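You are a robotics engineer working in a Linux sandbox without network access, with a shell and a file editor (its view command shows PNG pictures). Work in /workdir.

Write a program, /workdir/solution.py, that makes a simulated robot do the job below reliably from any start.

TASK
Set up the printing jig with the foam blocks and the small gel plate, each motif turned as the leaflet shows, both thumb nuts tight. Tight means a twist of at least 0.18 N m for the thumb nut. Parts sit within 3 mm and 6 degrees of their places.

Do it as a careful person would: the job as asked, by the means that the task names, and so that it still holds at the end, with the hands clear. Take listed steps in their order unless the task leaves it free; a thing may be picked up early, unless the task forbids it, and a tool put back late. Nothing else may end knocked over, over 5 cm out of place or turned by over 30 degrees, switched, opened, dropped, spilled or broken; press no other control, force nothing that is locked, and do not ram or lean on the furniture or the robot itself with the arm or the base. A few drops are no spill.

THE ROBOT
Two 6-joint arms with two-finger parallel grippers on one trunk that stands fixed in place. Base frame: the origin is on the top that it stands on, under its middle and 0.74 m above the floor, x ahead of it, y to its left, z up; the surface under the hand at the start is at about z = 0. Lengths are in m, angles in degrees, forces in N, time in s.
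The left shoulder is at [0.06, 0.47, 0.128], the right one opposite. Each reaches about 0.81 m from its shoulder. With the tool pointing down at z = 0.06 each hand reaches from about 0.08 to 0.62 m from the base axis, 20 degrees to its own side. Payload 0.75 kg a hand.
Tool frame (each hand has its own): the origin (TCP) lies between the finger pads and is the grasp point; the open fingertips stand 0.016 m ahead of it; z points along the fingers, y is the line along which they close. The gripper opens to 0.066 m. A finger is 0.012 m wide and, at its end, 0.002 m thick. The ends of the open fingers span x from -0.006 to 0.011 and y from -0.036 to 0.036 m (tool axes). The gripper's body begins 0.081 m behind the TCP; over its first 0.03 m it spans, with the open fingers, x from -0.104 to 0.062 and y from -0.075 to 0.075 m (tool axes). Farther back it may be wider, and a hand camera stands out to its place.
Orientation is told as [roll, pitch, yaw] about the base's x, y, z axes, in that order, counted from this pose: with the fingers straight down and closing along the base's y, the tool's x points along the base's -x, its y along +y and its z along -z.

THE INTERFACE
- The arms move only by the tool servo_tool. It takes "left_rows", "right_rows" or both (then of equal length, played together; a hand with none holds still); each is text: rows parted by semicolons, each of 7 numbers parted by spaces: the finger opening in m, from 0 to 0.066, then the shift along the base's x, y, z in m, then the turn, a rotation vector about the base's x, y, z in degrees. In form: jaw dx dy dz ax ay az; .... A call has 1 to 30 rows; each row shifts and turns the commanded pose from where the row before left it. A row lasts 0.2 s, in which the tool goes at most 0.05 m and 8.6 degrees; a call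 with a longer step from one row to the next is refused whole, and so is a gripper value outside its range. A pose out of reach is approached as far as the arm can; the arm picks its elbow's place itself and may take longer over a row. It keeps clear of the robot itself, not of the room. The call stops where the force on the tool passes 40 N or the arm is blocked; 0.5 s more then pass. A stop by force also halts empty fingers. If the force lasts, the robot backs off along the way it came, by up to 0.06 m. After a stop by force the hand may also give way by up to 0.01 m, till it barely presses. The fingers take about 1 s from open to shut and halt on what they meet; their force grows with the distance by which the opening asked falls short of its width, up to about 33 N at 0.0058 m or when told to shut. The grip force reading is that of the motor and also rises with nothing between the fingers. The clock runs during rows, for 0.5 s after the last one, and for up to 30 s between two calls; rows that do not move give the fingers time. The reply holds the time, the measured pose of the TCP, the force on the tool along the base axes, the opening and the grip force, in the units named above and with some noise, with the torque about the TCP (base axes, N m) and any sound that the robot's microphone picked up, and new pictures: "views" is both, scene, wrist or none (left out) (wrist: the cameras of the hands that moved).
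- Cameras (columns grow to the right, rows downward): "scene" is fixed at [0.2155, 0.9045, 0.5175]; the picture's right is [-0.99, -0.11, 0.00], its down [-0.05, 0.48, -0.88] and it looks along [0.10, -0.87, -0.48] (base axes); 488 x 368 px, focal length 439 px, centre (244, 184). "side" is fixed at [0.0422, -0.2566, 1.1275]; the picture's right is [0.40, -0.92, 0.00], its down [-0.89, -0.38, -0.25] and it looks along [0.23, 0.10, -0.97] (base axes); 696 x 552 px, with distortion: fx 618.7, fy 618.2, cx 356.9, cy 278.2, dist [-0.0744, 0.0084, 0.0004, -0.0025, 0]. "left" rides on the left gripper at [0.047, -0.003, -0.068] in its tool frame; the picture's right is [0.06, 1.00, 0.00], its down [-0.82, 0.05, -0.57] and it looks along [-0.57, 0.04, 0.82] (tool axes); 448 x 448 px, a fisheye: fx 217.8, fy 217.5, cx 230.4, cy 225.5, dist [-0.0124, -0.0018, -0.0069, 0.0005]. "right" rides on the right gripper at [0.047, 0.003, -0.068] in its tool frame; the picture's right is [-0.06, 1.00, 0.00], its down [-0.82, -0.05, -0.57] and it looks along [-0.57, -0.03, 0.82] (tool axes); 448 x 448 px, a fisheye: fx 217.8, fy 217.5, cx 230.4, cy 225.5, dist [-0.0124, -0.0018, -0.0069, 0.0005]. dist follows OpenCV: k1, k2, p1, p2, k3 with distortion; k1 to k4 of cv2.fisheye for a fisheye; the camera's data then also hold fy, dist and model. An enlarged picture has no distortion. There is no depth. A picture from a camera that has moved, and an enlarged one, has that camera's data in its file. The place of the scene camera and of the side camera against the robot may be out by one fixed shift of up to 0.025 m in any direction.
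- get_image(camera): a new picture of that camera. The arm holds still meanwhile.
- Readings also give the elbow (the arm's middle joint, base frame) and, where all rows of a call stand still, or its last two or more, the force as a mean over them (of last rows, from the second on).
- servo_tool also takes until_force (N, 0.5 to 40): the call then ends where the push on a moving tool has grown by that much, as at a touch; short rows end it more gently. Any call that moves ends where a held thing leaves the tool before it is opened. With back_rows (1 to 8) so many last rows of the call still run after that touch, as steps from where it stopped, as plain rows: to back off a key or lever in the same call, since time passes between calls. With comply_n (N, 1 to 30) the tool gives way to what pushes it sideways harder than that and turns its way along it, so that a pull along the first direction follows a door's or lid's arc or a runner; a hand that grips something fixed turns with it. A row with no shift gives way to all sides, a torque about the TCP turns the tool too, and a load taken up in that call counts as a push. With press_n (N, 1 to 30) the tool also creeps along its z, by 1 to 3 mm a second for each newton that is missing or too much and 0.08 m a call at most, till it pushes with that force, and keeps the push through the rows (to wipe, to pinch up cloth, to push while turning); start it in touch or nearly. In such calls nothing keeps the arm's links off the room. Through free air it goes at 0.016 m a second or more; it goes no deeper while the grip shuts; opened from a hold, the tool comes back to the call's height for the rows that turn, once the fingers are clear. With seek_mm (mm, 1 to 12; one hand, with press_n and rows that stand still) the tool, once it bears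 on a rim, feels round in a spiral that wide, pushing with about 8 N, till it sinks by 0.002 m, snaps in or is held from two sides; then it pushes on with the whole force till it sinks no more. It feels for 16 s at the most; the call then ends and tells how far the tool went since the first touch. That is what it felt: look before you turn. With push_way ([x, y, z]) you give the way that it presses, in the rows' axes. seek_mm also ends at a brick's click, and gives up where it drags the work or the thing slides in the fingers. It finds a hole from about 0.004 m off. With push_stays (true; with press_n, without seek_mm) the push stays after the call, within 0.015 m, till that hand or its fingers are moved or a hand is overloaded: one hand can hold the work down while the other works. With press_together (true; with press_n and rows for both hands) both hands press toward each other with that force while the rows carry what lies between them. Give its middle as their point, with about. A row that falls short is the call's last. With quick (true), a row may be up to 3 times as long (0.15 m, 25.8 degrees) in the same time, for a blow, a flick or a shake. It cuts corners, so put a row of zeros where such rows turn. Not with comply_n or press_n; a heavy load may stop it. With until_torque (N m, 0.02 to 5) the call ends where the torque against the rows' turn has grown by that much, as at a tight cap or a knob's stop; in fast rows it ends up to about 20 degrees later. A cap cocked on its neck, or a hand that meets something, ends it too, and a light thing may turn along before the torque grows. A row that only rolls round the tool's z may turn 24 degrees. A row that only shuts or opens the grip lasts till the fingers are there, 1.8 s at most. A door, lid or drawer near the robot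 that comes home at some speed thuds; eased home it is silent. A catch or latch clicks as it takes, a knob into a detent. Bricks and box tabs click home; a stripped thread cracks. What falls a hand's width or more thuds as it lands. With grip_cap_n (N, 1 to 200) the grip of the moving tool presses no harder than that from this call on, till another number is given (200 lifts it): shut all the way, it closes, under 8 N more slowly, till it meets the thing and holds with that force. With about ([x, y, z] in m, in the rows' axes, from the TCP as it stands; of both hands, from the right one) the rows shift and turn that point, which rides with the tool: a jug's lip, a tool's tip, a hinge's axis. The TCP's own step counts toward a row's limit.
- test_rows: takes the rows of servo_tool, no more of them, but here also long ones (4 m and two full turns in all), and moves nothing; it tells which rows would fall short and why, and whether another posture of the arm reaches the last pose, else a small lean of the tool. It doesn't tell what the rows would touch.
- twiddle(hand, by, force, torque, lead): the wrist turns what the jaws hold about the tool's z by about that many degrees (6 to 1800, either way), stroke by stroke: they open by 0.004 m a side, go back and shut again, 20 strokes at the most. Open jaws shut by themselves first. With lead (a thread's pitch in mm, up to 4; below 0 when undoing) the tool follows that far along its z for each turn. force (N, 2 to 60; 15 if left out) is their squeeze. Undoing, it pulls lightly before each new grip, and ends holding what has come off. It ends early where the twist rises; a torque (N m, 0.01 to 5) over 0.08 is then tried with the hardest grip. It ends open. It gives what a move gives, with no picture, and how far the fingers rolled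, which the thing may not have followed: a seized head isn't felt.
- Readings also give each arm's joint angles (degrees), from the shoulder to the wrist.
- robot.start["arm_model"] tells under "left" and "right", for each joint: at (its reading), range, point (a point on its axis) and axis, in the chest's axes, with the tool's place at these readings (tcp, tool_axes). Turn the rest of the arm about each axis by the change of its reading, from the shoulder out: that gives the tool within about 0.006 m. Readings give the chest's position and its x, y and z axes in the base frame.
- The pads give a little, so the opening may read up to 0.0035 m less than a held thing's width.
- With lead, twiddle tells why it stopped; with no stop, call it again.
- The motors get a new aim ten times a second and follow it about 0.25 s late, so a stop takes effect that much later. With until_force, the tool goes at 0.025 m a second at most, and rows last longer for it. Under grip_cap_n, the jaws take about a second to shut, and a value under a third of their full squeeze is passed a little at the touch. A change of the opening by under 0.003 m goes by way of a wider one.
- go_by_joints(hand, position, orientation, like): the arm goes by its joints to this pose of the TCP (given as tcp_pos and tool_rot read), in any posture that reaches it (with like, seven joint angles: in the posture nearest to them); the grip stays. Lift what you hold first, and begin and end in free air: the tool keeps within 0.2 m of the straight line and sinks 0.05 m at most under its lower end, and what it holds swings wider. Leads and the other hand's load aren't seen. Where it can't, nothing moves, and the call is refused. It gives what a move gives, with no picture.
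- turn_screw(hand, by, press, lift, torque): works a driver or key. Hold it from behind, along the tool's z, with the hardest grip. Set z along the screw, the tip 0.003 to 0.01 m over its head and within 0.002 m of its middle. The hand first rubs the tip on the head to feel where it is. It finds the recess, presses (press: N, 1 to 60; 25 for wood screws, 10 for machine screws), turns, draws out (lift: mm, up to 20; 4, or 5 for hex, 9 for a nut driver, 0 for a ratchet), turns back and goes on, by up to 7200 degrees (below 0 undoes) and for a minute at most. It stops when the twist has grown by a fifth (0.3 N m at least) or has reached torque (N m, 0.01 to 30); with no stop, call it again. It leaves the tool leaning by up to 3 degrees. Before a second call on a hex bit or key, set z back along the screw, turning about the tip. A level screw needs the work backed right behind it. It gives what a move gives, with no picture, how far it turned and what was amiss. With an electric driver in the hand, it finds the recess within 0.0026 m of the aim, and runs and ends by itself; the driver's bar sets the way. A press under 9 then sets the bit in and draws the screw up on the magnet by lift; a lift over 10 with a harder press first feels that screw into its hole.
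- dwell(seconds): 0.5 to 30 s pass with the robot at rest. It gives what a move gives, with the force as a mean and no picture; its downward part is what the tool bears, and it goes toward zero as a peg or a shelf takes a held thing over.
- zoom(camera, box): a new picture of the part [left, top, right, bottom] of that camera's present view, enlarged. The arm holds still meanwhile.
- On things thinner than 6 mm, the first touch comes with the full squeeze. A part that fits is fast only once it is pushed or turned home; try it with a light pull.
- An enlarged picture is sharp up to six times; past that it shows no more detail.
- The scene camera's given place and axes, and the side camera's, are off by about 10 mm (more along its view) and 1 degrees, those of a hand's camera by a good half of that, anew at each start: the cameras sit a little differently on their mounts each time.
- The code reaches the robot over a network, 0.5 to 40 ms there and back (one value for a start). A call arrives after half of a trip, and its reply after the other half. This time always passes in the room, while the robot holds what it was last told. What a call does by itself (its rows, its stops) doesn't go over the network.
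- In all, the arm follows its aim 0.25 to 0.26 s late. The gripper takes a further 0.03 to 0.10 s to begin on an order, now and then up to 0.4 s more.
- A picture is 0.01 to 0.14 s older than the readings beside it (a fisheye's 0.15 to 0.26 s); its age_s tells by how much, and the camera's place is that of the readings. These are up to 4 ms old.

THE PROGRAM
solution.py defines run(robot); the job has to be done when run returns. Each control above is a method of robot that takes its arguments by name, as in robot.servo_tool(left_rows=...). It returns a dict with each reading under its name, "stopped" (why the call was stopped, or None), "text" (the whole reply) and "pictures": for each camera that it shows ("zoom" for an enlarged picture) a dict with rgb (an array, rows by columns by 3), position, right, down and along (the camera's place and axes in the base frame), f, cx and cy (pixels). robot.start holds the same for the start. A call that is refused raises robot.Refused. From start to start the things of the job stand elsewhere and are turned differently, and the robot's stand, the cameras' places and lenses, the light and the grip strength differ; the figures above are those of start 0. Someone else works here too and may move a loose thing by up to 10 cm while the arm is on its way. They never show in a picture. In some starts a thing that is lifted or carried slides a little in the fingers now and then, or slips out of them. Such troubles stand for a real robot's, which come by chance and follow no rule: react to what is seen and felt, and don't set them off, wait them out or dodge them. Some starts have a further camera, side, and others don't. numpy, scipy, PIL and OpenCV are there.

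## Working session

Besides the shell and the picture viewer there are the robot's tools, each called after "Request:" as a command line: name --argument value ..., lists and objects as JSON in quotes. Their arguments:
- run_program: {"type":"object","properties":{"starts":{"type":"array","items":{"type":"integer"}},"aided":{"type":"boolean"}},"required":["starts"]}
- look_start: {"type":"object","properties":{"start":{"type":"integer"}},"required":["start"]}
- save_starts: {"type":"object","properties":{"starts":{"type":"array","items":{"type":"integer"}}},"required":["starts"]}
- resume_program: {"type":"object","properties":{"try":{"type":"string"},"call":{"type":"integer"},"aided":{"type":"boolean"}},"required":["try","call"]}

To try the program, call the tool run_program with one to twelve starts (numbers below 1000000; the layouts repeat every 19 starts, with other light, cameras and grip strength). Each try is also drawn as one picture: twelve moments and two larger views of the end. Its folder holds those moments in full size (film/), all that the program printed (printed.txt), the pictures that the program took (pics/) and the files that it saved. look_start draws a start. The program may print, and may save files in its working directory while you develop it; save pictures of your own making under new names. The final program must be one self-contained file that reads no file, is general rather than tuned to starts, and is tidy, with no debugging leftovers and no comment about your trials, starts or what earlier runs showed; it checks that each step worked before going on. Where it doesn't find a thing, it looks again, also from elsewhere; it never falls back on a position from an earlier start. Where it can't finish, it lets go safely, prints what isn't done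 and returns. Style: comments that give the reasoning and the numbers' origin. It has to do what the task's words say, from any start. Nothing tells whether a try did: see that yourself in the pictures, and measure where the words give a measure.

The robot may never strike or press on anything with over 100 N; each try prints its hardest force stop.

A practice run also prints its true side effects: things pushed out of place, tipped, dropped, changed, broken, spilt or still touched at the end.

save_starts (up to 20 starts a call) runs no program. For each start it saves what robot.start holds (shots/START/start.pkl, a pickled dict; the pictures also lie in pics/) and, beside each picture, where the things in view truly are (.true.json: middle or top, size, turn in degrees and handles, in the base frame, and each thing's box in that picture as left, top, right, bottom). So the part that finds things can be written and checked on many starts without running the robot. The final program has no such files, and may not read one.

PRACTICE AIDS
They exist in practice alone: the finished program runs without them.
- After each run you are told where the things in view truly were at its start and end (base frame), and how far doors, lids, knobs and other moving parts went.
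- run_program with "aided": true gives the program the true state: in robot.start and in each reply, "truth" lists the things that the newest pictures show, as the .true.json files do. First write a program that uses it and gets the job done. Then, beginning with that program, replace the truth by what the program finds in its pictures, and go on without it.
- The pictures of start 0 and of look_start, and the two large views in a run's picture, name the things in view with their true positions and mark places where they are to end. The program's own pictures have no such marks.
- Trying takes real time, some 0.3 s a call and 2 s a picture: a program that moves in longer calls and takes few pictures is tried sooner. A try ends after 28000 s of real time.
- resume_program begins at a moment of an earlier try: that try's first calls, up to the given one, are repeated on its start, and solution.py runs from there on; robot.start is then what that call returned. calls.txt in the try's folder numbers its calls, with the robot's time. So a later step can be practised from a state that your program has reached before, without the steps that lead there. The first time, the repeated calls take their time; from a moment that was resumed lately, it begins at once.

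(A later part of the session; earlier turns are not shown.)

```bash
cd /workdir; python3 - <<'E'
import pickle,numpy as np,sys
np.set_printoptions(suppress=True,precision=2,linewidth=250)
d=pickle.load(open('runs/007_start6/data.pkl','rb'))
for tag,j in (('zero',0),('j0',0),('j1',1),('j2',2)):
    a=[e for e in d if e[0]==tag]
    print(tag,'cmd',np.degrees([e[1][j]-a[0][1][j] for e in a]));print('  meas',np.degrees([e[2][j]-a[0][1][j] for e in a]));print('  Fy',np.array([e[3][1] for e in a]))
    print('  z',np.array([e[5][2]*1000 for e in a]))
d=pickle.load(open('runs/007_start5/data.pkl','rb'))
for e in d:
    if e[0]=='dither':print(np.degrees(e[2]-e[1]),e[5]*1000,e[3])
E
```

```text
zero cmd [0. 0. 0. 0. 0. 0.]
  meas [-0.06 -0.06 -0.06 -0.08 -0.07 -0.06]
  Fy [ 0.3  0.   0.1 -0.3  0.2 -1.4]
  z [106.  105.8 105.7 105.3 105.2 105. ]
j0 cmd [0.   0.04 0.08 0.12 0.16 0.2  0.24 0.28 0.32 0.36 0.4  0.44 0.48 0.52 0.56 0.6  0.64 0.68 0.72 0.76 0.8  0.84 0.88 0.92]
  meas [-0.05 -0.05 -0.06 -0.04 -0.03 -0.02 -0.    0.02  0.03  0.16  0.17  0.18  0.19  0.22  0.23  0.27  0.36  0.33  0.41  0.38  0.45  0.43  0.57  0.58]
  Fy [-0.1 -5.1  0.2  0.7 -0.7  0.4 -1.1 -1.  -1.4 -4.1 -4.7 -1.5  0.6  0.7 -0.1  2.1  0.4  1.4  2.6  1.8  3.4  1.5  1.5  1.6]
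  z [104.8 103.8 103.7 103.6 103.4 103.3 103.2 103.1 103.  102.5 102.4 102.3 102.2 102.1 102.  101.9 102.1 102.  101.8 101.7 101.4 101.3 101.5 101.4]
j1 cmd [0.   0.25 0.5  0.75 1.   1.25 1.25 1.29 1.33 1.37 1.41 1.45 1.49 1.53 1.57 1.61 1.65 1.69 1.73 1.77 1.81 1.85 1.89 1.93 1.97 2.01]
  meas [-0.68 -0.66 -0.61 -0.53 -0.2  -0.2  -0.05  0.02  0.02  0.24  0.24  0.25  0.25  0.53  0.63  0.61  0.58  0.65  0.66  0.66  0.68  0.71  0.71  0.96  0.98  1.  ]
  Fy [ 1.5 -4.7  1.   0.  -3.7 -2.1 -5.4 -2.2 -0.8 -4.7 -6.1 -4.  -3.9 -8.7 -7.8 -8.1 -4.3 -4.1 -3.6 -3.7 -4.7 -2.9 -3.1 -7.7 -6.9 -4.8]
  z [101.4 100.8 100.5  99.1  95.3  94.7  93.3  93.1  93.   91.6  91.6  91.5  91.4  88.9  88.6  88.7  88.7  88.5  88.5  88.4  88.3  87.5  87.4  85.9  85.9  85.9]
j2 cmd [ 0.   -0.06 -0.12 -0.18 -0.24 -0.3  -0.36 -0.42 -0.48 -0.54 -0.6  -0.66 -0.72 -0.78 -0.84 -0.9  -0.96 -1.02 -1.08 -1.14]
  meas [1.03 1.01 1.01 0.98 0.93 0.9  0.87 0.8  0.72 0.63 0.71 0.71 0.66 0.67 0.67 0.67 0.63 0.57 0.3  0.08]
  Fy [-5.4 -5.8 -5.7 -5.5 -7.6 -7.6 -5.8 -8.3 -7.7 -3.  -3.5 -3.2  0.9  1.  -0.4 -4.  -3.7 -7.2 -7.5 -6.8]
  z [85.9 85.8 85.8 85.8 86.  86.  86.  86.5 86.5 87.1 87.1 87.1 87.3 87.2 87.2 87.2 87.3 87.5 88.9 89.5]
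[-0.03 -0.05  0.72 -0.25 -0.48  0.02] [0.3301, -0.0519, 0.0967, 0.3301, -0.0519, 0.0967, 0.3301, -0.0519, 0.0967, 0.3301, -0.0519, 0.0967, 0.3301, -0.0519, 0.0967, 0.3301, -0.0519, 0.0967, 0.3301, -0.0519, 0.0967, 0.3301, -0.0519, 0.0967, 0.3301, -0.0519, 0.0967, 0.3301, -0.0519, 0.0967, 0.3301, -0.0519, 0.0967, 0.3301, -0.0519, 0.0967, 0.3301, -0.0519, 0.0967, 0.3301, -0.0519, 0.0967, 0.3301, -0.0519, 0.0967, 0.3301, -0.0519, 0.0967, 0.3301, -0.0519, 0.0967, 0.3301, -0.0519, 0.0967, 0.3301, -0.0519, 0.0967, 0.3301, -0.0519, 0.0967, 0.3301, -0.0519, 0.0967, 0.3301, -0.0519, 0.0967, 0.3301, -0.0519, 0.0967, 0.3301, -0.0519, 0.0967, 0.3301, -0.0519, 0.0967, 0.3301, -0.0519, 0.0967, 0.3301, -0.0519, 0.0967, 0.3301, -0.0519, 0.0967, 0.3301, -0.0519, 0.0967, 0.3301, -0.0519, 0.0967, 0.3301, -0.0519, 0.0967, 0.3301, -0.0519, 0.0967, 0.3301, -0.0519, 0.0967, 0.3301, -0.0519, 0.0967, 0.3301, -0.0519, 0.0967, 0.3301, -0.0519, 0.0967, 0.3301, -0.0519, 0.0967, 0.3301, -0.0519, 0.0967, 0.3301, -0.0519, 0.0967, 0.3301, -0.0519, 0.0967, 0.3301, -0.0519, 0.0967, 0.3301, -0.0519, 0.0967, 0.3301, -0.0519, 0.0967, 0.3301, -0.0519, 0.0967, 0.3301, -0.0519, 0.0967, 0.3301, -0.0519, 0.0967, 0.3301, -0.0519, 0.0967, 0.3301, -0.0519, 0.0967, 0.3301, -0.0519, 0.0967, 0.3301, -0.0519, 0.0967, 0.3301, -0.0519, 0.0967, 0.3301, -0.0519, 0.0967, 0.3301, -0.0519, 0.0967, 0.3301, -0.0519, 0.0967, 0.3301, -0.0519, 0.0967, 0.3301, -0.0519, 0.0967, 0.3301, -0.0519, 0.0967, 0.3301, -0.0519, 0.0967, 0.3301, -0.0519, 0.0967, 0.3301, -0.0519, 0.0967, 0.3301, -0.0519, 0.0967, 0.3301, -0.0519, 0.0967, 0.3301, -0.0519, 0.0967, 0.3301, -0.0519, 0.0967, 0.3301, -0.0519, 0.0967, 0.3301, -0.0519, 0.0967, 0.3301, -0.0519, 0.0967, 0.3301, -0.0519, 0.0967, 0.3301, -0.0519, 0.0967, 0.3301, -0.0519, 0.0967, 0.3301, -0.0519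, 0.0967, 0.3301, -0.0519, 0.0967, 0.3301, -0.0519, 0.0967, 0.3301, -0.0519, 0.0967, 0.3301, -0.0519, 0.0967, 0.3301, -0.0519, 0.0967, 0.3301, -0.0519, 0.0967, 0.3301, -0.0519, 0.0967, 0.3301, -0.0519, 0.0967, 0.3301, -0.0519, 0.0967, 0.3301, -0.0519, 0.0967, 0.3301, -0.0519, 0.0967, 0.3301, -0.0519, 0.0967, 0.3301, -0.0519, 0.0967, 0.3301, -0.0519, 0.0967, 0.3301, -0.0519, 0.0967, 0.3301, -0.0519, 0.0967, 0.3301, -0.0519, 0.0967, 0.3301, -0.0519, 0.0967, 0.3301, -0.0519, 0.0967, 0.3301, -0.0519, 0.0967, 0.3301, -0.0519, 0.0967, 0.3301, -0.0519, 0.0967, 0.3301, -0.0519, 0.0967, 0.3301, -0.0519, 0.0967, 0.3301, -0.0519, 0.0967, 0.3301, -0.0519, 0.0967, 0.3301, -0.0519, 0.0967, 0.3301, -0.0519, 0.0967, 0.3301, -0.0519, 0.0967, 0.3301, -0.0519, 0.0967, 0.3301, -0.0519, 0.0967, 0.3301, -0.0519, 0.0967, 0.3301, -0.0519, 0.0967, 0.3301, -0.0519, 0.0967, 0.3301, -0.0519, 0.0967, 0.3301, -0.0519, 0.0967, 0.3301, -0.0519, 0.0967, 0.3301, -0.0519, 0.0967, 0.3301, -0.0519, 0.0967, 0.3301, -0.0519, 0.0967, 0.3301, -0.0519, 0.0967, 0.3301, -0.0519, 0.0967, 0.3301, -0.0519, 0.0967, 0.3301, -0.0519, 0.0967, 0.3301, -0.0519, 0.0967, 0.3301, -0.0519, 0.0967, 0.3301, -0.0519, 0.0967, 0.3301, -0.0519, 0.0967, 0.3301, -0.0519, 0.0967, 0.3301, -0.0519, 0.0967, 0.3301, -0.0519, 0.0967, 0.3301, -0.0519, 0.0967, 0.3301, -0.0519, 0.0967, 0.3301, -0.0519, 0.0967, 0.3301, -0.0519, 0.0967, 0.3301, -0.0519, 0.0967, 0.3301, -0.0519, 0.0967, 0.3301, -0.0519, 0.0967, 0.3301, -0.0519, 0.0967, 0.3301, -0.0519, 0.0967, 0.3301, -0.0519, 0.0967, 0.3301, -0.0519, 0.0967, 0.3301, -0.0519, 0.0967, 0.3301, -0.0519, 0.0967, 0.3301, -0.0519, 0.0967, 0.3301, -0.0519, 0.0967, 0.3301, -0.0519, 0.0967, 0.3301, -0.0519, 0.0967, 0.3301, -0.0519, 0.0967, 0.3301, -0.0519, 0.0967, 0.3301, -0.0519, 0.0967, 0.3301, -0.0519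, 0.0967, 0.3301, -0.0519, 0.0967, 0.3301, -0.0519, 0.0967, 0.3301, -0.0519, 0.0967, 0.3301, -0.0519, 0.0967, 0.3301, -0.0519, 0.0967, 0.3301, -0.0519, 0.0967, 0.3301, -0.0519, 0.0967, 0.3301, -0.0519, 0.0967, 0.3301, -0.0519, 0.0967, 0.3301, -0.0519, 0.0967, 0.3301, -0.0519, 0.0967, 0.3301, -0.0519, 0.0967, 0.3301, -0.0519, 0.0967, 0.3301, -0.0519, 0.0967, 0.3301, -0.0519, 0.0967, 0.3301, -0.0519, 0.0967, 0.3301, -0.0519, 0.0967, 0.3301, -0.0519, 0.0967, 0.3301, -0.0519, 0.0967, 0.3301, -0.0519, 0.0967, 0.3301, -0.0519, 0.0967, 0.3301, -0.0519, 0.0967, 0.3301, -0.0519, 0.0967, 0.3301, -0.0519, 0.0967, 0.3301, -0.0519, 0.0967, 0.3301, -0.0519, 0.0967, 0.3301, -0.0519, 0.0967, 0.3301, -0.0519, 0.0967, 0.3301, -0.0519, 0.0967, 0.3301, -0.0519, 0.0967, 0.3301, -0.0519, 0.0967, 0.3301, -0.0519, 0.0967, 0.3301, -0.0519, 0.0967, 0.3301, -0.0519, 0.0967, 0.3301, -0.0519, 0.0967, 0.3301, -0.0519, 0.0967, 0.3301, -0.0519, 0.0967, 0.3301, -0.0519, 0.0967, 0.3301, -0.0519, 0.0967, 0.3301, -0.0519, 0.0967, 0.3301, -0.0519, 0.0967, 0.3301, -0.0519, 0.0967, 0.3301, -0.0519, 0.0967, 0.3301, -0.0519, 0.0967, 0.3301, -0.0519, 0.0967, 0.3301, -0.0519, 0.0967, 0.3301, -0.0519, 0.0967, 0.3301, -0.0519, 0.0967, 0.3301, -0.0519, 0.0967, 0.3301, -0.0519, 0.0967, 0.3301, -0.0519, 0.0967, 0.3301, -0.0519, 0.0967, 0.3301, -0.0519, 0.0967, 0.3301, -0.0519, 0.0967, 0.3301, -0.0519, 0.0967, 0.3301, -0.0519, 0.0967, 0.3301, -0.0519, 0.0967, 0.3301, -0.0519, 0.0967, 0.3301, -0.0519, 0.0967, 0.3301, -0.0519, 0.0967, 0.3301, -0.0519, 0.0967, 0.3301, -0.0519, 0.0967, 0.3301, -0.0519, 0.0967, 0.3301, -0.0519, 0.0967, 0.3301, -0.0519, 0.0967, 0.3301, -0.0519, 0.0967, 0.3301, -0.0519, 0.0967, 0.3301, -0.0519, 0.0967, 0.3301, -0.0519, 0.0967, 0.3301, -0.0519, 0.0967, 0.3301, -0.0519, 0.0967, 0.3301, -0.0519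, 0.0967, 0.3301, -0.0519, 0.0967, 0.3301, -0.0519, 0.0967, 0.3301, -0.0519, 0.0967, 0.3301, -0.0519, 0.0967, 0.3301, -0.0519, 0.0967, 0.3301, -0.0519, 0.0967, 0.3301, -0.0519, 0.0967, 0.3301, -0.0519, 0.0967, 0.3301, -0.0519, 0.0967, 0.3301, -0.0519, 0.0967, 0.3301, -0.0519, 0.0967, 0.3301, -0.0519, 0.0967, 0.3301, -0.0519, 0.0967, 0.3301, -0.0519, 0.0967, 0.3301, -0.0519, 0.0967, 0.3301, -0.0519, 0.0967, 0.3301, -0.0519, 0.0967, 0.3301, -0.0519, 0.0967, 0.3301, -0.0519, 0.0967, 0.3301, -0.0519, 0.0967, 0.3301, -0.0519, 0.0967, 0.3301, -0.0519, 0.0967, 0.3301, -0.0519, 0.0967, 0.3301, -0.0519, 0.0967, 0.3301, -0.0519, 0.0967, 0.3301, -0.0519, 0.0967, 0.3301, -0.0519, 0.0967, 0.3301, -0.0519, 0.0967, 0.3301, -0.0519, 0.0967, 0.3301, -0.0519, 0.0967, 0.3301, -0.0519, 0.0967, 0.3301, -0.0519, 0.0967, 0.3301, -0.0519, 0.0967, 0.3301, -0.0519, 0.0967, 0.3301, -0.0519, 0.0967, 0.3301, -0.0519, 0.0967, 0.3301, -0.0519, 0.0967, 0.3301, -0.0519, 0.0967, 0.3301, -0.0519, 0.0967, 0.3301, -0.0519, 0.0967, 0.3301, -0.0519, 0.0967, 0.3301, -0.0519, 0.0967, 0.3301, -0.0519, 0.0967, 0.3301, -0.0519, 0.0967, 0.3301, -0.0519, 0.0967, 0.3301, -0.0519, 0.0967, 0.3301, -0.0519, 0.0967, 0.3301, -0.0519, 0.0967, 0.3301, -0.0519, 0.0967, 0.3301, -0.0519, 0.0967, 0.3301, -0.0519, 0.0967, 0.3301, -0.0519, 0.0967, 0.3301, -0.0519, 0.0967, 0.3301, -0.0519, 0.0967, 0.3301, -0.0519, 0.0967, 0.3301, -0.0519, 0.0967, 0.3301, -0.0519, 0.0967, 0.3301, -0.0519, 0.0967, 0.3301, -0.0519, 0.0967, 0.3301, -0.0519, 0.0967, 0.3301, -0.0519, 0.0967, 0.3301, -0.0519, 0.0967, 0.3301, -0.0519, 0.0967, 0.3301, -0.0519, 0.0967, 0.3301, -0.0519, 0.0967, 0.3301, -0.0519, 0.0967, 0.3301, -0.0519, 0.0967, 0.3301, -0.0519, 0.0967, 0.3301, -0.0519, 0.0967, 0.3301, -0.0519, 0.0967, 0.3301, -0.0519, 0.0967, 0.3301, -0.0519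, 0.0967, 0.3301, -0.0519, 0.0967, 0.3301, -0.0519, 0.0967, 0.3301, -0.0519, 0.0967, 0.3301, -0.0519, 0.0967, 0.3301, -0.0519, 0.0967, 0.3301, -0.0519, 0.0967, 0.3301, -0.0519, 0.0967, 0.3301, -0.0519, 0.0967, 0.3301, -0.0519, 0.0967, 0.3301, -0.0519, 0.0967, 0.3301, -0.0519, 0.0967, 0.3301, -0.0519, 0.0967, 0.3301, -0.0519, 0.0967, 0.3301, -0.0519, 0.0967, 0.3301, -0.0519, 0.0967, 0.3301, -0.0519, 0.0967, 0.3301, -0.0519, 0.0967, 0.3301, -0.0519, 0.0967, 0.3301, -0.0519, 0.0967, 0.3301, -0.0519, 0.0967, 0.3301, -0.0519, 0.0967, 0.3301, -0.0519, 0.0967, 0.3301, -0.0519, 0.0967, 0.3301, -0.0519, 0.0967, 0.3301, -0.0519, 0.0967, 0.3301, -0.0519, 0.0967, 0.3301, -0.0519, 0.0967, 0.3301, -0.0519, 0.0967, 0.3301, -0.0519, 0.0967, 0.3301, -0.0519, 0.0967, 0.3301, -0.0519, 0.0967, 0.3301, -0.0519, 0.0967, 0.3301, -0.0519, 0.0967, 0.3301, -0.0519, 0.0967, 0.3301, -0.0519, 0.0967, 0.3301, -0.0519, 0.0967, 0.3301, -0.0519, 0.0967, 0.3301, -0.0519, 0.0967, 0.3301, -0.0519, 0.0967, 0.3301, -0.0519, 0.0967, 0.3301, -0.0519, 0.0967, 0.3301, -0.0519, 0.0967, 0.3301, -0.0519, 0.0967, 0.3301, -0.0519, 0.0967, 0.3301, -0.0519, 0.0967, 0.3301, -0.0519, 0.0967, 0.3301, -0.0519, 0.0967, 0.3301, -0.0519, 0.0967, 0.3301, -0.0519, 0.0967, 0.3301, -0.0519, 0.0967, 0.3301, -0.0519, 0.0967, 0.3301, -0.0519, 0.0967, 0.3301, -0.0519, 0.0967, 0.3301, -0.0519, 0.0967, 0.3301, -0.0519, 0.0967, 0.3301, -0.0519, 0.0967, 0.3301, -0.0519, 0.0967, 0.3301, -0.0519, 0.0967, 0.3301, -0.0519, 0.0967, 0.3301, -0.0519, 0.0967, 0.3301, -0.0519, 0.0967, 0.3301, -0.0519, 0.0967, 0.3301, -0.0519, 0.0967, 0.3301, -0.0519, 0.0967, 0.3301, -0.0519, 0.0967, 0.3301, -0.0519, 0.0967, 0.3301, -0.0519, 0.0967, 0.3301, -0.0519, 0.0967, 0.3301, -0.0519, 0.0967, 0.3301, -0.0519, 0.0967, 0.3301, -0.0519, 0.0967, 0.3301, -0.0519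, 0.0967, 0.3301, -0.0519, 0.0967, 0.3301, -0.0519, 0.0967, 0.3301, -0.0519, 0.0967, 0.3301, -0.0519, 0.0967, 0.3301, -0.0519, 0.0967, 0.3301, -0.0519, 0.0967, 0.3301, -0.0519, 0.0967, 0.3301, -0.0519, 0.0967, 0.3301, -0.0519, 0.0967, 0.3301, -0.0519, 0.0967, 0.3301, -0.0519, 0.0967, 0.3301, -0.0519, 0.0967, 0.3301, -0.0519, 0.0967, 0.3301, -0.0519, 0.0967, 0.3301, -0.0519, 0.0967, 0.3301, -0.0519, 0.0967, 0.3301, -0.0519, 0.0967, 0.3301, -0.0519, 0.0967, 0.3301, -0.0519, 0.0967, 0.3301, -0.0519, 0.0967, 0.3301, -0.0519, 0.0967, 0.3301, -0.0519, 0.0967, 0.3301, -0.0519, 0.0967, 0.3301, -0.0519, 0.0967, 0.3301, -0.0519, 0.0967, 0.3301, -0.0519, 0.0967, 0.3301, -0.0519, 0.0967, 0.3301, -0.0519, 0.0967, 0.3301, -0.0519, 0.0967, 0.3301, -0.0519, 0.0967, 0.3301, -0.0519, 0.0967, 0.3301, -0.0519, 0.0967, 0.3301, -0.0519, 0.0967, 0.3301, -0.0519, 0.0967, 0.3301, -0.0519, 0.0967, 0.3301, -0.0519, 0.0967, 0.3301, -0.0519, 0.0967, 0.3301, -0.0519, 0.0967, 0.3301, -0.0519, 0.0967, 0.3301, -0.0519, 0.0967, 0.3301, -0.0519, 0.0967, 0.3301, -0.0519, 0.0967, 0.3301, -0.0519, 0.0967, 0.3301, -0.0519, 0.0967, 0.3301, -0.0519, 0.0967, 0.3301, -0.0519, 0.0967, 0.3301, -0.0519, 0.0967, 0.3301, -0.0519, 0.0967, 0.3301, -0.0519, 0.0967, 0.3301, -0.0519, 0.0967, 0.3301, -0.0519, 0.0967, 0.3301, -0.0519, 0.0967, 0.3301, -0.0519, 0.0967, 0.3301, -0.0519, 0.0967, 0.3301, -0.0519, 0.0967, 0.3301, -0.0519, 0.0967, 0.3301, -0.0519, 0.0967, 0.3301, -0.0519, 0.0967, 0.3301, -0.0519, 0.0967, 0.3301, -0.0519, 0.0967, 0.3301, -0.0519, 0.0967, 0.3301, -0.0519, 0.0967, 0.3301, -0.0519, 0.0967, 0.3301, -0.0519, 0.0967, 0.3301, -0.0519, 0.0967, 0.3301, -0.0519, 0.0967, 0.3301, -0.0519, 0.0967, 0.3301, -0.0519, 0.0967, 0.3301, -0.0519, 0.0967, 0.3301, -0.0519, 0.0967, 0.3301, -0.0519, 0.0967, 0.3301, -0.0519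, 0.0967, 0.3301, -0.0519, 0.0967, 0.3301, -0.0519, 0.0967, 0.3301, -0.0519, 0.0967, 0.3301, -0.0519, 0.0967, 0.3301, -0.0519, 0.0967, 0.3301, -0.0519, 0.0967, 0.3301, -0.0519, 0.0967, 0.3301, -0.0519, 0.0967, 0.3301, -0.0519, 0.0967, 0.3301, -0.0519, 0.0967, 0.3301, -0.0519, 0.0967, 0.3301, -0.0519, 0.0967, 0.3301, -0.0519, 0.0967, 0.3301, -0.0519, 0.0967, 0.3301, -0.0519, 0.0967, 0.3301, -0.0519, 0.0967, 0.3301, -0.0519, 0.0967, 0.3301, -0.0519, 0.0967, 0.3301, -0.0519, 0.0967, 0.3301, -0.0519, 0.0967, 0.3301, -0.0519, 0.0967, 0.3301, -0.0519, 0.0967, 0.3301, -0.0519, 0.0967, 0.3301, -0.0519, 0.0967, 0.3301, -0.0519, 0.0967, 0.3301, -0.0519, 0.0967, 0.3301, -0.0519, 0.0967, 0.3301, -0.0519, 0.0967, 0.3301, -0.0519, 0.0967, 0.3301, -0.0519, 0.0967, 0.3301, -0.0519, 0.0967, 0.3301, -0.0519, 0.0967, 0.3301, -0.0519, 0.0967, 0.3301, -0.0519, 0.0967, 0.3301, -0.0519, 0.0967, 0.3301, -0.0519, 0.0967, 0.3301, -0.0519, 0.0967, 0.3301, -0.0519, 0.0967, 0.3301, -0.0519, 0.0967, 0.3301, -0.0519, 0.0967, 0.3301, -0.0519, 0.0967, 0.3301, -0.0519, 0.0967, 0.3301, -0.0519, 0.0967, 0.3301, -0.0519, 0.0967, 0.3301, -0.0519, 0.0967, 0.3301, -0.0519, 0.0967, 0.3301, -0.0519, 0.0967, 0.3301, -0.0519, 0.0967, 0.3301, -0.0519, 0.0967, 0.3301, -0.0519, 0.0967, 0.3301, -0.0519, 0.0967, 0.3301, -0.0519, 0.0967, 0.3301, -0.0519, 0.0967, 0.3301, -0.0519, 0.0967, 0.3301, -0.0519, 0.0967, 0.3301, -0.0519, 0.0967, 0.3301, -0.0519, 0.0967, 0.3301, -0.0519, 0.0967, 0.3301, -0.0519, 0.0967, 0.3301, -0.0519, 0.0967, 0.3301, -0.0519, 0.0967, 0.3301, -0.0519, 0.0967, 0.3301, -0.0519, 0.0967, 0.3301, -0.0519, 0.0967, 0.3301, -0.0519, 0.0967, 0.3301, -0.0519, 0.0967, 0.3301, -0.0519, 0.0967, 0.3301, -0.0519, 0.0967, 0.3301, -0.0519, 0.0967, 0.3301, -0.0519, 0.0967, 0.3301, -0.0519, 0.0967, 0.3301, -0.0519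, 0.0967, 0.3301, -0.0519, 0.0967, 0.3301, -0.0519, 0.0967, 0.3301, -0.0519, 0.0967, 0.3301, -0.0519, 0.0967, 0.3301, -0.0519, 0.0967, 0.3301, -0.0519, 0.0967, 0.3301, -0.0519, 0.0967, 0.3301, -0.0519, 0.0967, 0.3301, -0.0519, 0.0967, 0.3301, -0.0519, 0.0967, 0.3301, -0.0519, 0.0967, 0.3301, -0.0519, 0.0967, 0.3301, -0.0519, 0.0967, 0.3301, -0.0519, 0.0967, 0.3301, -0.0519, 0.0967, 0.3301, -0.0519, 0.0967, 0.3301, -0.0519, 0.0967, 0.3301, -0.0519, 0.0967, 0.3301, -0.0519, 0.0967, 0.3301, -0.0519, 0.0967, 0.3301, -0.0519, 0.0967, 0.3301, -0.0519, 0.0967, 0.3301, -0.0519, 0.0967, 0.3301, -0.0519, 0.0967, 0.3301, -0.0519, 0.0967, 0.3301, -0.0519, 0.0967, 0.3301, -0.0519, 0.0967, 0.3301, -0.0519, 0.0967, 0.3301, -0.0519, 0.0967, 0.3301, -0.0519, 0.0967, 0.3301, -0.0519, 0.0967, 0.3301, -0.0519, 0.0967, 0.3301, -0.0519, 0.0967, 0.3301, -0.0519, 0.0967, 0.3301, -0.0519, 0.0967, 0.3301, -0.0519, 0.0967, 0.3301, -0.0519, 0.0967, 0.3301, -0.0519, 0.0967, 0.3301, -0.0519, 0.0967, 0.3301, -0.0519, 0.0967, 0.3301, -0.0519, 0.0967, 0.3301, -0.0519, 0.0967, 0.3301, -0.0519, 0.0967, 0.3301, -0.0519, 0.0967, 0.3301, -0.0519, 0.0967, 0.3301, -0.0519, 0.0967, 0.3301, -0.0519, 0.0967, 0.3301, -0.0519, 0.0967, 0.3301, -0.0519, 0.0967, 0.3301, -0.0519, 0.0967, 0.3301, -0.0519, 0.0967, 0.3301, -0.0519, 0.0967, 0.3301, -0.0519, 0.0967, 0.3301, -0.0519, 0.0967, 0.3301, -0.0519, 0.0967, 0.3301, -0.0519, 0.0967, 0.3301, -0.0519, 0.0967, 0.3301, -0.0519, 0.0967, 0.3301, -0.0519, 0.0967, 0.3301, -0.0519, 0.0967, 0.3301, -0.0519, 0.0967, 0.3301, -0.0519, 0.0967, 0.3301, -0.0519, 0.0967, 0.3301, -0.0519, 0.0967, 0.3301, -0.0519, 0.0967, 0.3301, -0.0519, 0.0967, 0.3301, -0.0519, 0.0967, 0.3301, -0.0519, 0.0967, 0.3301, -0.0519, 0.0967, 0.3301, -0.0519, 0.0967, 0.3301, -0.0519, 0.0967, 0.3301, -0.0519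, 0.0967, 0.3301, -0.0519, 0.0967, 0.3301, -0.0519, 0.0967, 0.3301, -0.0519, 0.0967, 0.3301, -0.0519, 0.0967, 0.3301, -0.0519, 0.0967, 0.3301, -0.0519, 0.0967, 0.3301, -0.0519, 0.0967, 0.3301, -0.0519, 0.0967, 0.3301, -0.0519, 0.0967, 0.3301, -0.0519, 0.0967, 0.3301, -0.0519, 0.0967, 0.3301, -0.0519, 0.0967, 0.3301, -0.0519, 0.0967, 0.3301, -0.0519, 0.0967, 0.3301, -0.0519, 0.0967, 0.3301, -0.0519, 0.0967, 0.3301, -0.0519, 0.0967, 0.3301, -0.0519, 0.0967, 0.3301, -0.0519, 0.0967, 0.3301, -0.0519, 0.0967, 0.3301, -0.0519, 0.0967, 0.3301, -0.0519, 0.0967, 0.3301, -0.0519, 0.0967, 0.3301, -0.0519, 0.0967, 0.3301, -0.0519, 0.0967, 0.3301, -0.0519, 0.0967, 0.3301, -0.0519, 0.0967, 0.3301, -0.0519, 0.0967, 0.3301, -0.0519, 0.0967, 0.3301, -0.0519, 0.0967, 0.3301, -0.0519, 0.0967, 0.3301, -0.0519, 0.0967, 0.3301, -0.0519, 0.0967, 0.3301, -0.0519, 0.0967, 0.3301, -0.0519, 0.0967, 0.3301, -0.0519, 0.0967, 0.3301, -0.0519, 0.0967, 0.3301, -0.0519, 0.0967, 0.3301, -0.0519, 0.0967, 0.3301, -0.0519, 0.0967, 0.3301, -0.0519, 0.0967, 0.3301, -0.0519, 0.0967, 0.3301, -0.0519, 0.0967, 0.3301, -0.0519, 0.0967, 0.3301, -0.0519, 0.0967, 0.3301, -0.0519, 0.0967, 0.3301, -0.0519, 0.0967, 0.3301, -0.0519, 0.0967, 0.3301, -0.0519, 0.0967, 0.3301, -0.0519, 0.0967, 0.3301, -0.0519, 0.0967, 0.3301, -0.0519, 0.0967, 0.3301, -0.0519, 0.0967, 0.3301, -0.0519, 0.0967, 0.3301, -0.0519, 0.0967, 0.3301, -0.0519, 0.0967, 0.3301, -0.0519, 0.0967, 0.3301, -0.0519, 0.0967, 0.3301, -0.0519, 0.0967, 0.3301, -0.0519, 0.0967, 0.3301, -0.0519, 0.0967, 0.3301, -0.0519, 0.0967, 0.3301, -0.0519, 0.0967, 0.3301, -0.0519, 0.0967, 0.3301, -0.0519, 0.0967, 0.3301, -0.0519, 0.0967, 0.3301, -0.0519, 0.0967, 0.3301, -0.0519, 0.0967, 0.3301, -0.0519, 0.0967, 0.3301, -0.0519, 0.0967, 0.3301, -0.0519, 0.0967, 0.3301, -0.0519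, 0.0967, 0.3301, -0.0519, 0.0967, 0.3301, -0.0519, 0.0967, 0.3301, -0.0519, 0.0967, 0.3301, -0.0519, 0.0967, 0.3301, -0.0519, 0.0967, 0.3301, -0.0519, 0.0967, 0.3301, -0.0519, 0.0967, 0.3301, -0.0519, 0.0967, 0.3301, -0.0519, 0.0967, 0.3301, -0.0519, 0.0967, 0.3301, -0.0519, 0.0967, 0.3301, -0.0519, 0.0967, 0.3301, -0.0519, 0.0967, 0.3301, -0.0519, 0.0967, 0.3301, -0.0519, 0.0967, 0.3301, -0.0519, 0.0967, 0.3301, -0.0519, 0.0967, 0.3301, -0.0519, 0.0967, 0.3301, -0.0519, 0.0967, 0.3301, -0.0519, 0.0967, 0.3301, -0.0519, 0.0967, 0.3301, -0.0519, 0.0967, 0.3301, -0.0519, 0.0967, 0.3301, -0.0519, 0.0967, 0.3301, -0.0519, 0.0967, 0.3301, -0.0519, 0.0967, 0.3301, -0.0519, 0.0967, 0.3301, -0.0519, 0.0967, 0.3301, -0.0519, 0.0967, 0.3301, -0.0519, 0.0967, 0.3301, -0.0519, 0.0967, 0.3301, -0.0519, 0.0967, 0.3301, -0.0519, 0.0967, 0.3301, -0.0519, 0.0967, 0.3301, -0.0519, 0.0967, 0.3301, -0.0519, 0.0967, 0.3301, -0.0519, 0.0967, 0.3301, -0.0519, 0.0967, 0.3301, -0.0519, 0.0967, 0.3301, -0.0519, 0.0967, 0.3301, -0.0519, 0.0967, 0.3301, -0.0519, 0.0967, 0.3301, -0.0519, 0.0967, 0.3301, -0.0519, 0.0967, 0.3301, -0.0519, 0.0967, 0.3301, -0.0519, 0.0967, 0.3301, -0.0519, 0.0967, 0.3301, -0.0519, 0.0967, 0.3301, -0.0519, 0.0967, 0.3301, -0.0519, 0.0967, 0.3301, -0.0519, 0.0967, 0.3301, -0.0519, 0.0967, 0.3301, -0.0519, 0.0967, 0.3301, -0.0519, 0.0967, 0.3301, -0.0519, 0.0967, 0.3301, -0.0519, 0.0967, 0.3301, -0.0519, 0.0967, 0.3301, -0.0519, 0.0967, 0.3301, -0.0519, 0.0967, 0.3301, -0.0519, 0.0967, 0.3301, -0.0519, 0.0967, 0.3301, -0.0519, 0.0967, 0.3301, -0.0519, 0.0967, 0.3301, -0.0519, 0.0967, 0.3301, -0.0519, 0.0967, 0.3301, -0.0519, 0.0967, 0.3301, -0.0519, 0.0967, 0.3301, -0.0519, 0.0967, 0.3301, -0.0519, 0.0967, 0.3301, -0.0519, 0.0967, 0.3301, -0.0519, 0.0967, 0.3301, -0.0519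, 0.0967, 0.3301, -0.0519, 0.0967, 0.3301, -0.0519, 0.0967, 0.3301, -0.0519, 0.0967, 0.3301, -0.0519, 0.0967, 0.3301, -0.0519, 0.0967, 0.3301, -0.0519, 0.0967, 0.3301, -0.0519, 0.0967, 0.3301, -0.0519, 0.0967, 0.3301, -0.0519, 0.0967, 0.3301, -0.0519, 0.0967, 0.3301, -0.0519, 0.0967, 0.3301, -0.0519, 0.0967, 0.3301, -0.0519, 0.0967, 0.3301, -0.0519, 0.0967, 0.3301, -0.0519, 0.0967, 0.3301, -0.0519, 0.0967, 0.3301, -0.0519, 0.0967, 0.3301, -0.0519, 0.0967, 0.3301, -0.0519, 0.0967, 0.3301, -0.0519, 0.0967, 0.3301, -0.0519, 0.0967, 0.3301, -0.0519, 0.0967, 0.3301, -0.0519, 0.0967, 0.3301, -0.0519, 0.0967, 0.3301, -0.0519, 0.0967, 0.3301, -0.0519, 0.0967, 0.3301, -0.0519, 0.0967, 0.3301, -0.0519, 0.0967, 0.3301, -0.0519, 0.0967, 0.3301, -0.0519, 0.0967, 0.3301, -0.0519, 0.0967, 0.3301, -0.0519, 0.0967, 0.3301, -0.0519, 0.0967, 0.3301, -0.0519, 0.0967, 0.3301, -0.0519, 0.0967, 0.3301, -0.0519, 0.0967, 0.3301, -0.0519, 0.0967, 0.3301, -0.0519, 0.0967, 0.3301, -0.0519, 0.0967, 0.3301, -0.0519, 0.0967, 0.3301, -0.0519, 0.0967, 0.3301, -0.0519, 0.0967, 0.3301, -0.0519, 0.0967, 0.3301, -0.0519, 0.0967, 0.3301, -0.0519, 0.0967, 0.3301, -0.0519, 0.0967, 0.3301, -0.0519, 0.0967, 0.3301, -0.0519, 0.0967, 0.3301, -0.0519, 0.0967, 0.3301, -0.0519, 0.0967, 0.3301, -0.0519, 0.0967, 0.3301, -0.0519, 0.0967, 0.3301, -0.0519, 0.0967, 0.3301, -0.0519, 0.0967, 0.3301, -0.0519, 0.0967, 0.3301, -0.0519, 0.0967, 0.3301, -0.0519, 0.0967, 0.3301, -0.0519, 0.0967, 0.3301, -0.0519, 0.0967, 0.3301, -0.0519, 0.0967, 0.3301, -0.0519, 0.0967, 0.3301, -0.0519, 0.0967, 0.3301, -0.0519, 0.0967, 0.3301, -0.0519, 0.0967, 0.3301, -0.0519, 0.0967, 0.3301, -0.0519, 0.0967, 0.3301, -0.0519, 0.0967, 0.3301, -0.0519, 0.0967, 0.3301, -0.0519, 0.0967, 0.3301, -0.0519, 0.0967, 0.3301, -0.0519, 0.0967, 0.3301, -0.0519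, 0.0967, 0.3301, -0.0519, 0.0967, 0.3301, -0.0519, 0.0967, 0.3301, -0.0519, 0.0967, 0.3301, -0.0519, 0.0967, 0.3301, -0.0519, 0.0967, 0.3301, -0.0519, 0.0967, 0.3301, -0.0519, 0.0967, 0.3301, -0.0519, 0.0967, 0.3301, -0.0519, 0.0967, 0.3301, -0.0519, 0.0967, 0.3301, -0.0519, 0.0967, 0.3301, -0.0519, 0.0967, 0.3301, -0.0519, 0.0967, 0.3301, -0.0519, 0.0967, 0.3301, -0.0519, 0.0967, 0.3301, -0.0519, 0.0967, 0.3301, -0.0519, 0.0967, 0.3301, -0.0519, 0.0967, 0.3301, -0.0519, 0.0967, 0.3301, -0.0519, 0.0967, 0.3301, -0.0519, 0.0967, 0.3301, -0.0519, 0.0967, 0.3301, -0.0519, 0.0967, 0.3301, -0.0519, 0.0967, 0.3301, -0.0519, 0.0967, 0.3301, -0.0519, 0.0967, 0.3301, -0.0519, 0.0967, 0.3301, -0.0519, 0.0967, 0.3301, -0.0519, 0.0967, 0.3301, -0.0519, 0.0967, 0.3301, -0.0519, 0.0967, 0.3301, -0.0519, 0.0967, 0.3301, -0.0519, 0.0967, 0.3301, -0.0519, 0.0967, 0.3301, -0.0519, 0.0967, 0.3301, -0.0519, 0.0967, 0.3301, -0.0519, 0.0967, 0.3301, -0.0519, 0.0967, 0.3301, -0.0519, 0.0967, 0.3301, -0.0519, 0.0967, 0.3301, -0.0519, 0.0967, 0.3301, -0.0519, 0.0967, 0.3301, -0.0519, 0.0967, 0.3301, -0.0519, 0.0967, 0.3301, -0.0519, 0.0967, 0.3301, -0.0519, 0.0967, 0.3301, -0.0519, 0.0967, 0.3301, -0.0519, 0.0967, 0.3301, -0.0519, 0.0967, 0.3301, -0.0519, 0.0967, 0.3301, -0.0519, 0.0967, 0.3301, -0.0519, 0.0967, 0.3301, -0.0519, 0.0967, 0.3301, -0.0519, 0.0967, 0.3301, -0.0519, 0.0967, 0.3301, -0.0519, 0.0967, 0.3301, -0.0519, 0.0967, 0.3301, -0.0519, 0.0967, 0.3301, -0.0519, 0.0967, 0.3301, -0.0519, 0.0967, 0.3301, -0.0519, 0.0967, 0.3301, -0.0519, 0.0967, 0.3301, -0.0519, 0.0967, 0.3301, -0.0519, 0.0967, 0.3301, -0.0519, 0.0967, 0.3301, -0.0519, 0.0967, 0.3301, -0.0519, 0.0967, 0.3301, -0.0519, 0.0967, 0.3301, -0.0519, 0.0967, 0.3301, -0.0519, 0.0967, 0.3301, -0.0519, 0.0967, 0.3301, -0.0519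, 0.0967, 0.3301, -0.0519, 0.0967, 0.3301, -0.0519, 0.0967, 0.3301, -0.0519, 0.0967, 0.3301, -0.0519, 0.0967, 0.3301, -0.0519, 0.0967, 0.3301, -0.0519, 0.0967, 0.3301, -0.0519, 0.0967, 0.3301, -0.0519, 0.0967, 0.3301, -0.0519, 0.0967, 0.3301, -0.0519, 0.0967, 0.3301, -0.0519, 0.0967, 0.3301, -0.0519, 0.0967, 0.3301, -0.0519, 0.0967, 0.3301, -0.0519, 0.0967, 0.3301, -0.0519, 0.0967, 0.3301, -0.0519, 0.0967, 0.3301, -0.0519, 0.0967, 0.3301, -0.0519, 0.0967, 0.3301, -0.0519, 0.0967, 0.3301, -0.0519, 0.0967, 0.3301, -0.0519, 0.0967, 0.3301, -0.0519, 0.0967, 0.3301, -0.0519, 0.0967, 0.3301, -0.0519, 0.0967, 0.3301, -0.0519, 0.0967, 0.3301, -0.0519, 0.0967, 0.3301, -0.0519, 0.0967, 0.3301, -0.0519, 0.0967, 0.3301, -0.0519, 0.0967, 0.3301, -0.0519, 0.0967, 0.3301, -0.0519, 0.0967, 0.3301, -0.0519, 0.0967, 0.3301, -0.0519, 0.0967, 0.3301, -0.0519, 0.0967, 0.3301, -0.0519, 0.0967, 0.3301, -0.0519, 0.0967, 0.3301, -0.0519, 0.0967, 0.3301, -0.0519, 0.0967, 0.3301, -0.0519, 0.0967, 0.3301, -0.0519, 0.0967, 0.3301, -0.0519, 0.0967, 0.3301, -0.0519, 0.0967, 0.3301, -0.0519, 0.0967, 0.3301, -0.0519, 0.0967, 0.3301, -0.0519, 0.0967, 0.3301, -0.0519, 0.0967, 0.3301, -0.0519, 0.0967, 0.3301, -0.0519, 0.0967, 0.3301, -0.0519, 0.0967, 0.3301, -0.0519, 0.0967, 0.3301, -0.0519, 0.0967, 0.3301, -0.0519, 0.0967, 0.3301, -0.0519, 0.0967, 0.3301, -0.0519, 0.0967, 0.3301, -0.0519, 0.0967, 0.3301, -0.0519, 0.0967, 0.3301, -0.0519, 0.0967, 0.3301, -0.0519, 0.0967, 0.3301, -0.0519, 0.0967, 0.3301, -0.0519, 0.0967, 0.3301, -0.0519, 0.0967, 0.3301, -0.0519, 0.0967, 0.3301, -0.0519, 0.0967, 0.3301, -0.0519, 0.0967, 0.3301, -0.0519, 0.0967, 0.3301, -0.0519, 0.0967, 0.3301, -0.0519, 0.0967, 0.3301, -0.0519, 0.0967, 0.3301, -0.0519, 0.0967, 0.3301, -0.0519, 0.0967, 0.3301, -0.0519, 0.0967, 0.3301, -0.0519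, 0.0967, 0.3301, -0.0519, 0.0967, 0.3301, -0.0519, 0.0967, 0.3301, -0.0519, 0.0967, 0.3301, -0.0519, 0.0967, 0.3301, -0.0519, 0.0967, 0.3301, -0.0519, 0.0967, 0.3301, -0.0519, 0.0967, 0.3301, -0.0519, 0.0967, 0.3301, -0.0519, 0.0967, 0.3301, -0.0519, 0.0967, 0.3301, -0.0519, 0.0967, 0.3301, -0.0519, 0.0967, 0.3301, -0.0519, 0.0967, 0.3301, -0.0519, 0.0967, 0.3301, -0.0519, 0.0967, 0.3301, -0.0519, 0.0967, 0.3301, -0.0519, 0.0967, 0.3301, -0.0519, 0.0967, 0.3301, -0.0519, 0.0967, 0.3301, -0.0519, 0.0967, 0.3301, -0.0519, 0.0967, 0.3301, -0.0519, 0.0967, 0.3301, -0.0519, 0.0967, 0.3301, -0.0519, 0.0967, 0.3301, -0.0519, 0.0967, 0.3301, -0.0519, 0.0967, 0.3301, -0.0519, 0.0967, 0.3301, -0.0519, 0.0967, 0.3301, -0.0519, 0.0967, 0.3301, -0.0519, 0.0967, 0.3301, -0.0519, 0.0967, 0.3301, -0.0519, 0.0967, 0.3301, -0.0519, 0.0967, 0.3301, -0.0519, 0.0967, 0.3301, -0.0519, 0.0967, 0.3301, -0.0519, 0.0967, 0.3301, -0.0519, 0.0967, 0.3301, -0.0519, 0.0967, 0.3301, -0.0519, 0.0967, 0.3301, -0.0519, 0.0967, 0.3301, -0.0519, 0.0967, 0.3301, -0.0519, 0.0967, 0.3301, -0.0519, 0.0967, 0.3301, -0.0519, 0.0967, 0.3301, -0.0519, 0.0967, 0.3301, -0.0519, 0.0967, 0.3301, -0.0519, 0.0967, 0.3301, -0.0519, 0.0967, 0.3301, -0.0519, 0.0967, 0.3301, -0.0519, 0.0967, 0.3301, -0.0519, 0.0967, 0.3301, -0.0519, 0.0967, 0.3301, -0.0519, 0.0967, 0.3301, -0.0519, 0.0967, 0.3301, -0.0519, 0.0967, 0.3301, -0.0519, 0.0967, 0.3301, -0.0519, 0.0967, 0.3301, -0.0519, 0.0967, 0.3301, -0.0519, 0.0967, 0.3301, -0.0519, 0.0967, 0.3301, -0.0519, 0.0967, 0.3301, -0.0519, 0.0967, 0.3301, -0.0519, 0.0967, 0.3301, -0.0519, 0.0967, 0.3301, -0.0519, 0.0967] [3.2, 4.8, -0.2]
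< truncated lines 18-28 >
...1, 0.0963, 0.3276, -0.0521, 0.0963, 0.3276, -0.0521, 0.0963, 0.3276, -0.0521, 0.0963, 0.3276, -0.0521, 0.0963, 0.3276, -0.0521, 0.0963, 0.3276, -0.0521, 0.0963, 0.3276, -0.0521, 0.0963, 0.3276, -0.0521, 0.0963, 0.3276, -0.0521, 0.0963, 0.3276, -0.0521, 0.0963, 0.3276, -0.0521, 0.0963, 0.3276, -0.0521, 0.0963, 0.3276, -0.0521, 0.0963, 0.3276, -0.0521, 0.0963, 0.3276, -0.0521, 0.0963, 0.3276, -0.0521, 0.0963, 0.3276, -0.0521, 0.0963, 0.3276, -0.0521, 0.0963, 0.3276, -0.0521, 0.0963, 0.3276, -0.0521, 0.0963, 0.3276, -0.0521, 0.0963, 0.3276, -0.0521, 0.0963, 0.3276, -0.0521, 0.0963, 0.3276, -0.0521, 0.0963, 0.3276, -0.0521, 0.0963, 0.3276, -0.0521, 0.0963, 0.3276, -0.0521, 0.0963, 0.3276, -0.0521, 0.0963, 0.3276, -0.0521, 0.0963, 0.3276, -0.0521, 0.0963, 0.3276, -0.0521, 0.0963, 0.3276, -0.0521, 0.0963, 0.3276, -0.0521, 0.0963, 0.3276, -0.0521, 0.0963, 0.3276, -0.0521, 0.0963, 0.3276, -0.0521, 0.0963, 0.3276, -0.0521, 0.0963, 0.3276, -0.0521, 0.0963, 0.3276, -0.0521, 0.0963, 0.3276, -0.0521, 0.0963, 0.3276, -0.0521, 0.0963, 0.3276, -0.0521, 0.0963, 0.3276, -0.0521, 0.0963, 0.3276, -0.0521, 0.0963, 0.3276, -0.0521, 0.0963, 0.3276, -0.0521, 0.0963, 0.3276, -0.0521, 0.0963, 0.3276, -0.0521, 0.0963, 0.3276, -0.0521, 0.0963, 0.3276, -0.0521, 0.0963, 0.3276, -0.0521, 0.0963, 0.3276, -0.0521, 0.0963, 0.3276, -0.0521, 0.0963, 0.3276, -0.0521, 0.0963, 0.3276, -0.0521, 0.0963, 0.3276, -0.0521, 0.0963, 0.3276, -0.0521, 0.0963, 0.3276, -0.0521, 0.0963, 0.3276, -0.0521, 0.0963, 0.3276, -0.0521, 0.0963, 0.3276, -0.0521, 0.0963, 0.3276, -0.0521, 0.0963, 0.3276, -0.0521, 0.0963, 0.3276, -0.0521, 0.0963, 0.3276, -0.0521, 0.0963, 0.3276, -0.0521, 0.0963, 0.3276, -0.0521, 0.0963, 0.3276, -0.0521, 0.0963, 0.3276, -0.0521, 0.0963, 0.3276, -0.0521, 0.0963, 0.3276, -0.0521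, 0.0963, 0.3276, -0.0521, 0.0963, 0.3276, -0.0521, 0.0963, 0.3276, -0.0521, 0.0963, 0.3276, -0.0521, 0.0963, 0.3276, -0.0521, 0.0963, 0.3276, -0.0521, 0.0963, 0.3276, -0.0521, 0.0963, 0.3276, -0.0521, 0.0963, 0.3276, -0.0521, 0.0963, 0.3276, -0.0521, 0.0963, 0.3276, -0.0521, 0.0963, 0.3276, -0.0521, 0.0963, 0.3276, -0.0521, 0.0963, 0.3276, -0.0521, 0.0963, 0.3276, -0.0521, 0.0963, 0.3276, -0.0521, 0.0963, 0.3276, -0.0521, 0.0963, 0.3276, -0.0521, 0.0963, 0.3276, -0.0521, 0.0963, 0.3276, -0.0521, 0.0963, 0.3276, -0.0521, 0.0963, 0.3276, -0.0521, 0.0963, 0.3276, -0.0521, 0.0963, 0.3276, -0.0521, 0.0963, 0.3276, -0.0521, 0.0963, 0.3276, -0.0521, 0.0963, 0.3276, -0.0521, 0.0963, 0.3276, -0.0521, 0.0963, 0.3276, -0.0521, 0.0963, 0.3276, -0.0521, 0.0963, 0.3276, -0.0521, 0.0963, 0.3276, -0.0521, 0.0963, 0.3276, -0.0521, 0.0963, 0.3276, -0.0521, 0.0963, 0.3276, -0.0521, 0.0963, 0.3276, -0.0521, 0.0963, 0.3276, -0.0521, 0.0963, 0.3276, -0.0521, 0.0963, 0.3276, -0.0521, 0.0963, 0.3276, -0.0521, 0.0963, 0.3276, -0.0521, 0.0963, 0.3276, -0.0521, 0.0963, 0.3276, -0.0521, 0.0963, 0.3276, -0.0521, 0.0963, 0.3276, -0.0521, 0.0963, 0.3276, -0.0521, 0.0963, 0.3276, -0.0521, 0.0963, 0.3276, -0.0521, 0.0963, 0.3276, -0.0521, 0.0963, 0.3276, -0.0521, 0.0963, 0.3276, -0.0521, 0.0963, 0.3276, -0.0521, 0.0963, 0.3276, -0.0521, 0.0963, 0.3276, -0.0521, 0.0963, 0.3276, -0.0521, 0.0963] [3.6, 5.0, -0.1]
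```

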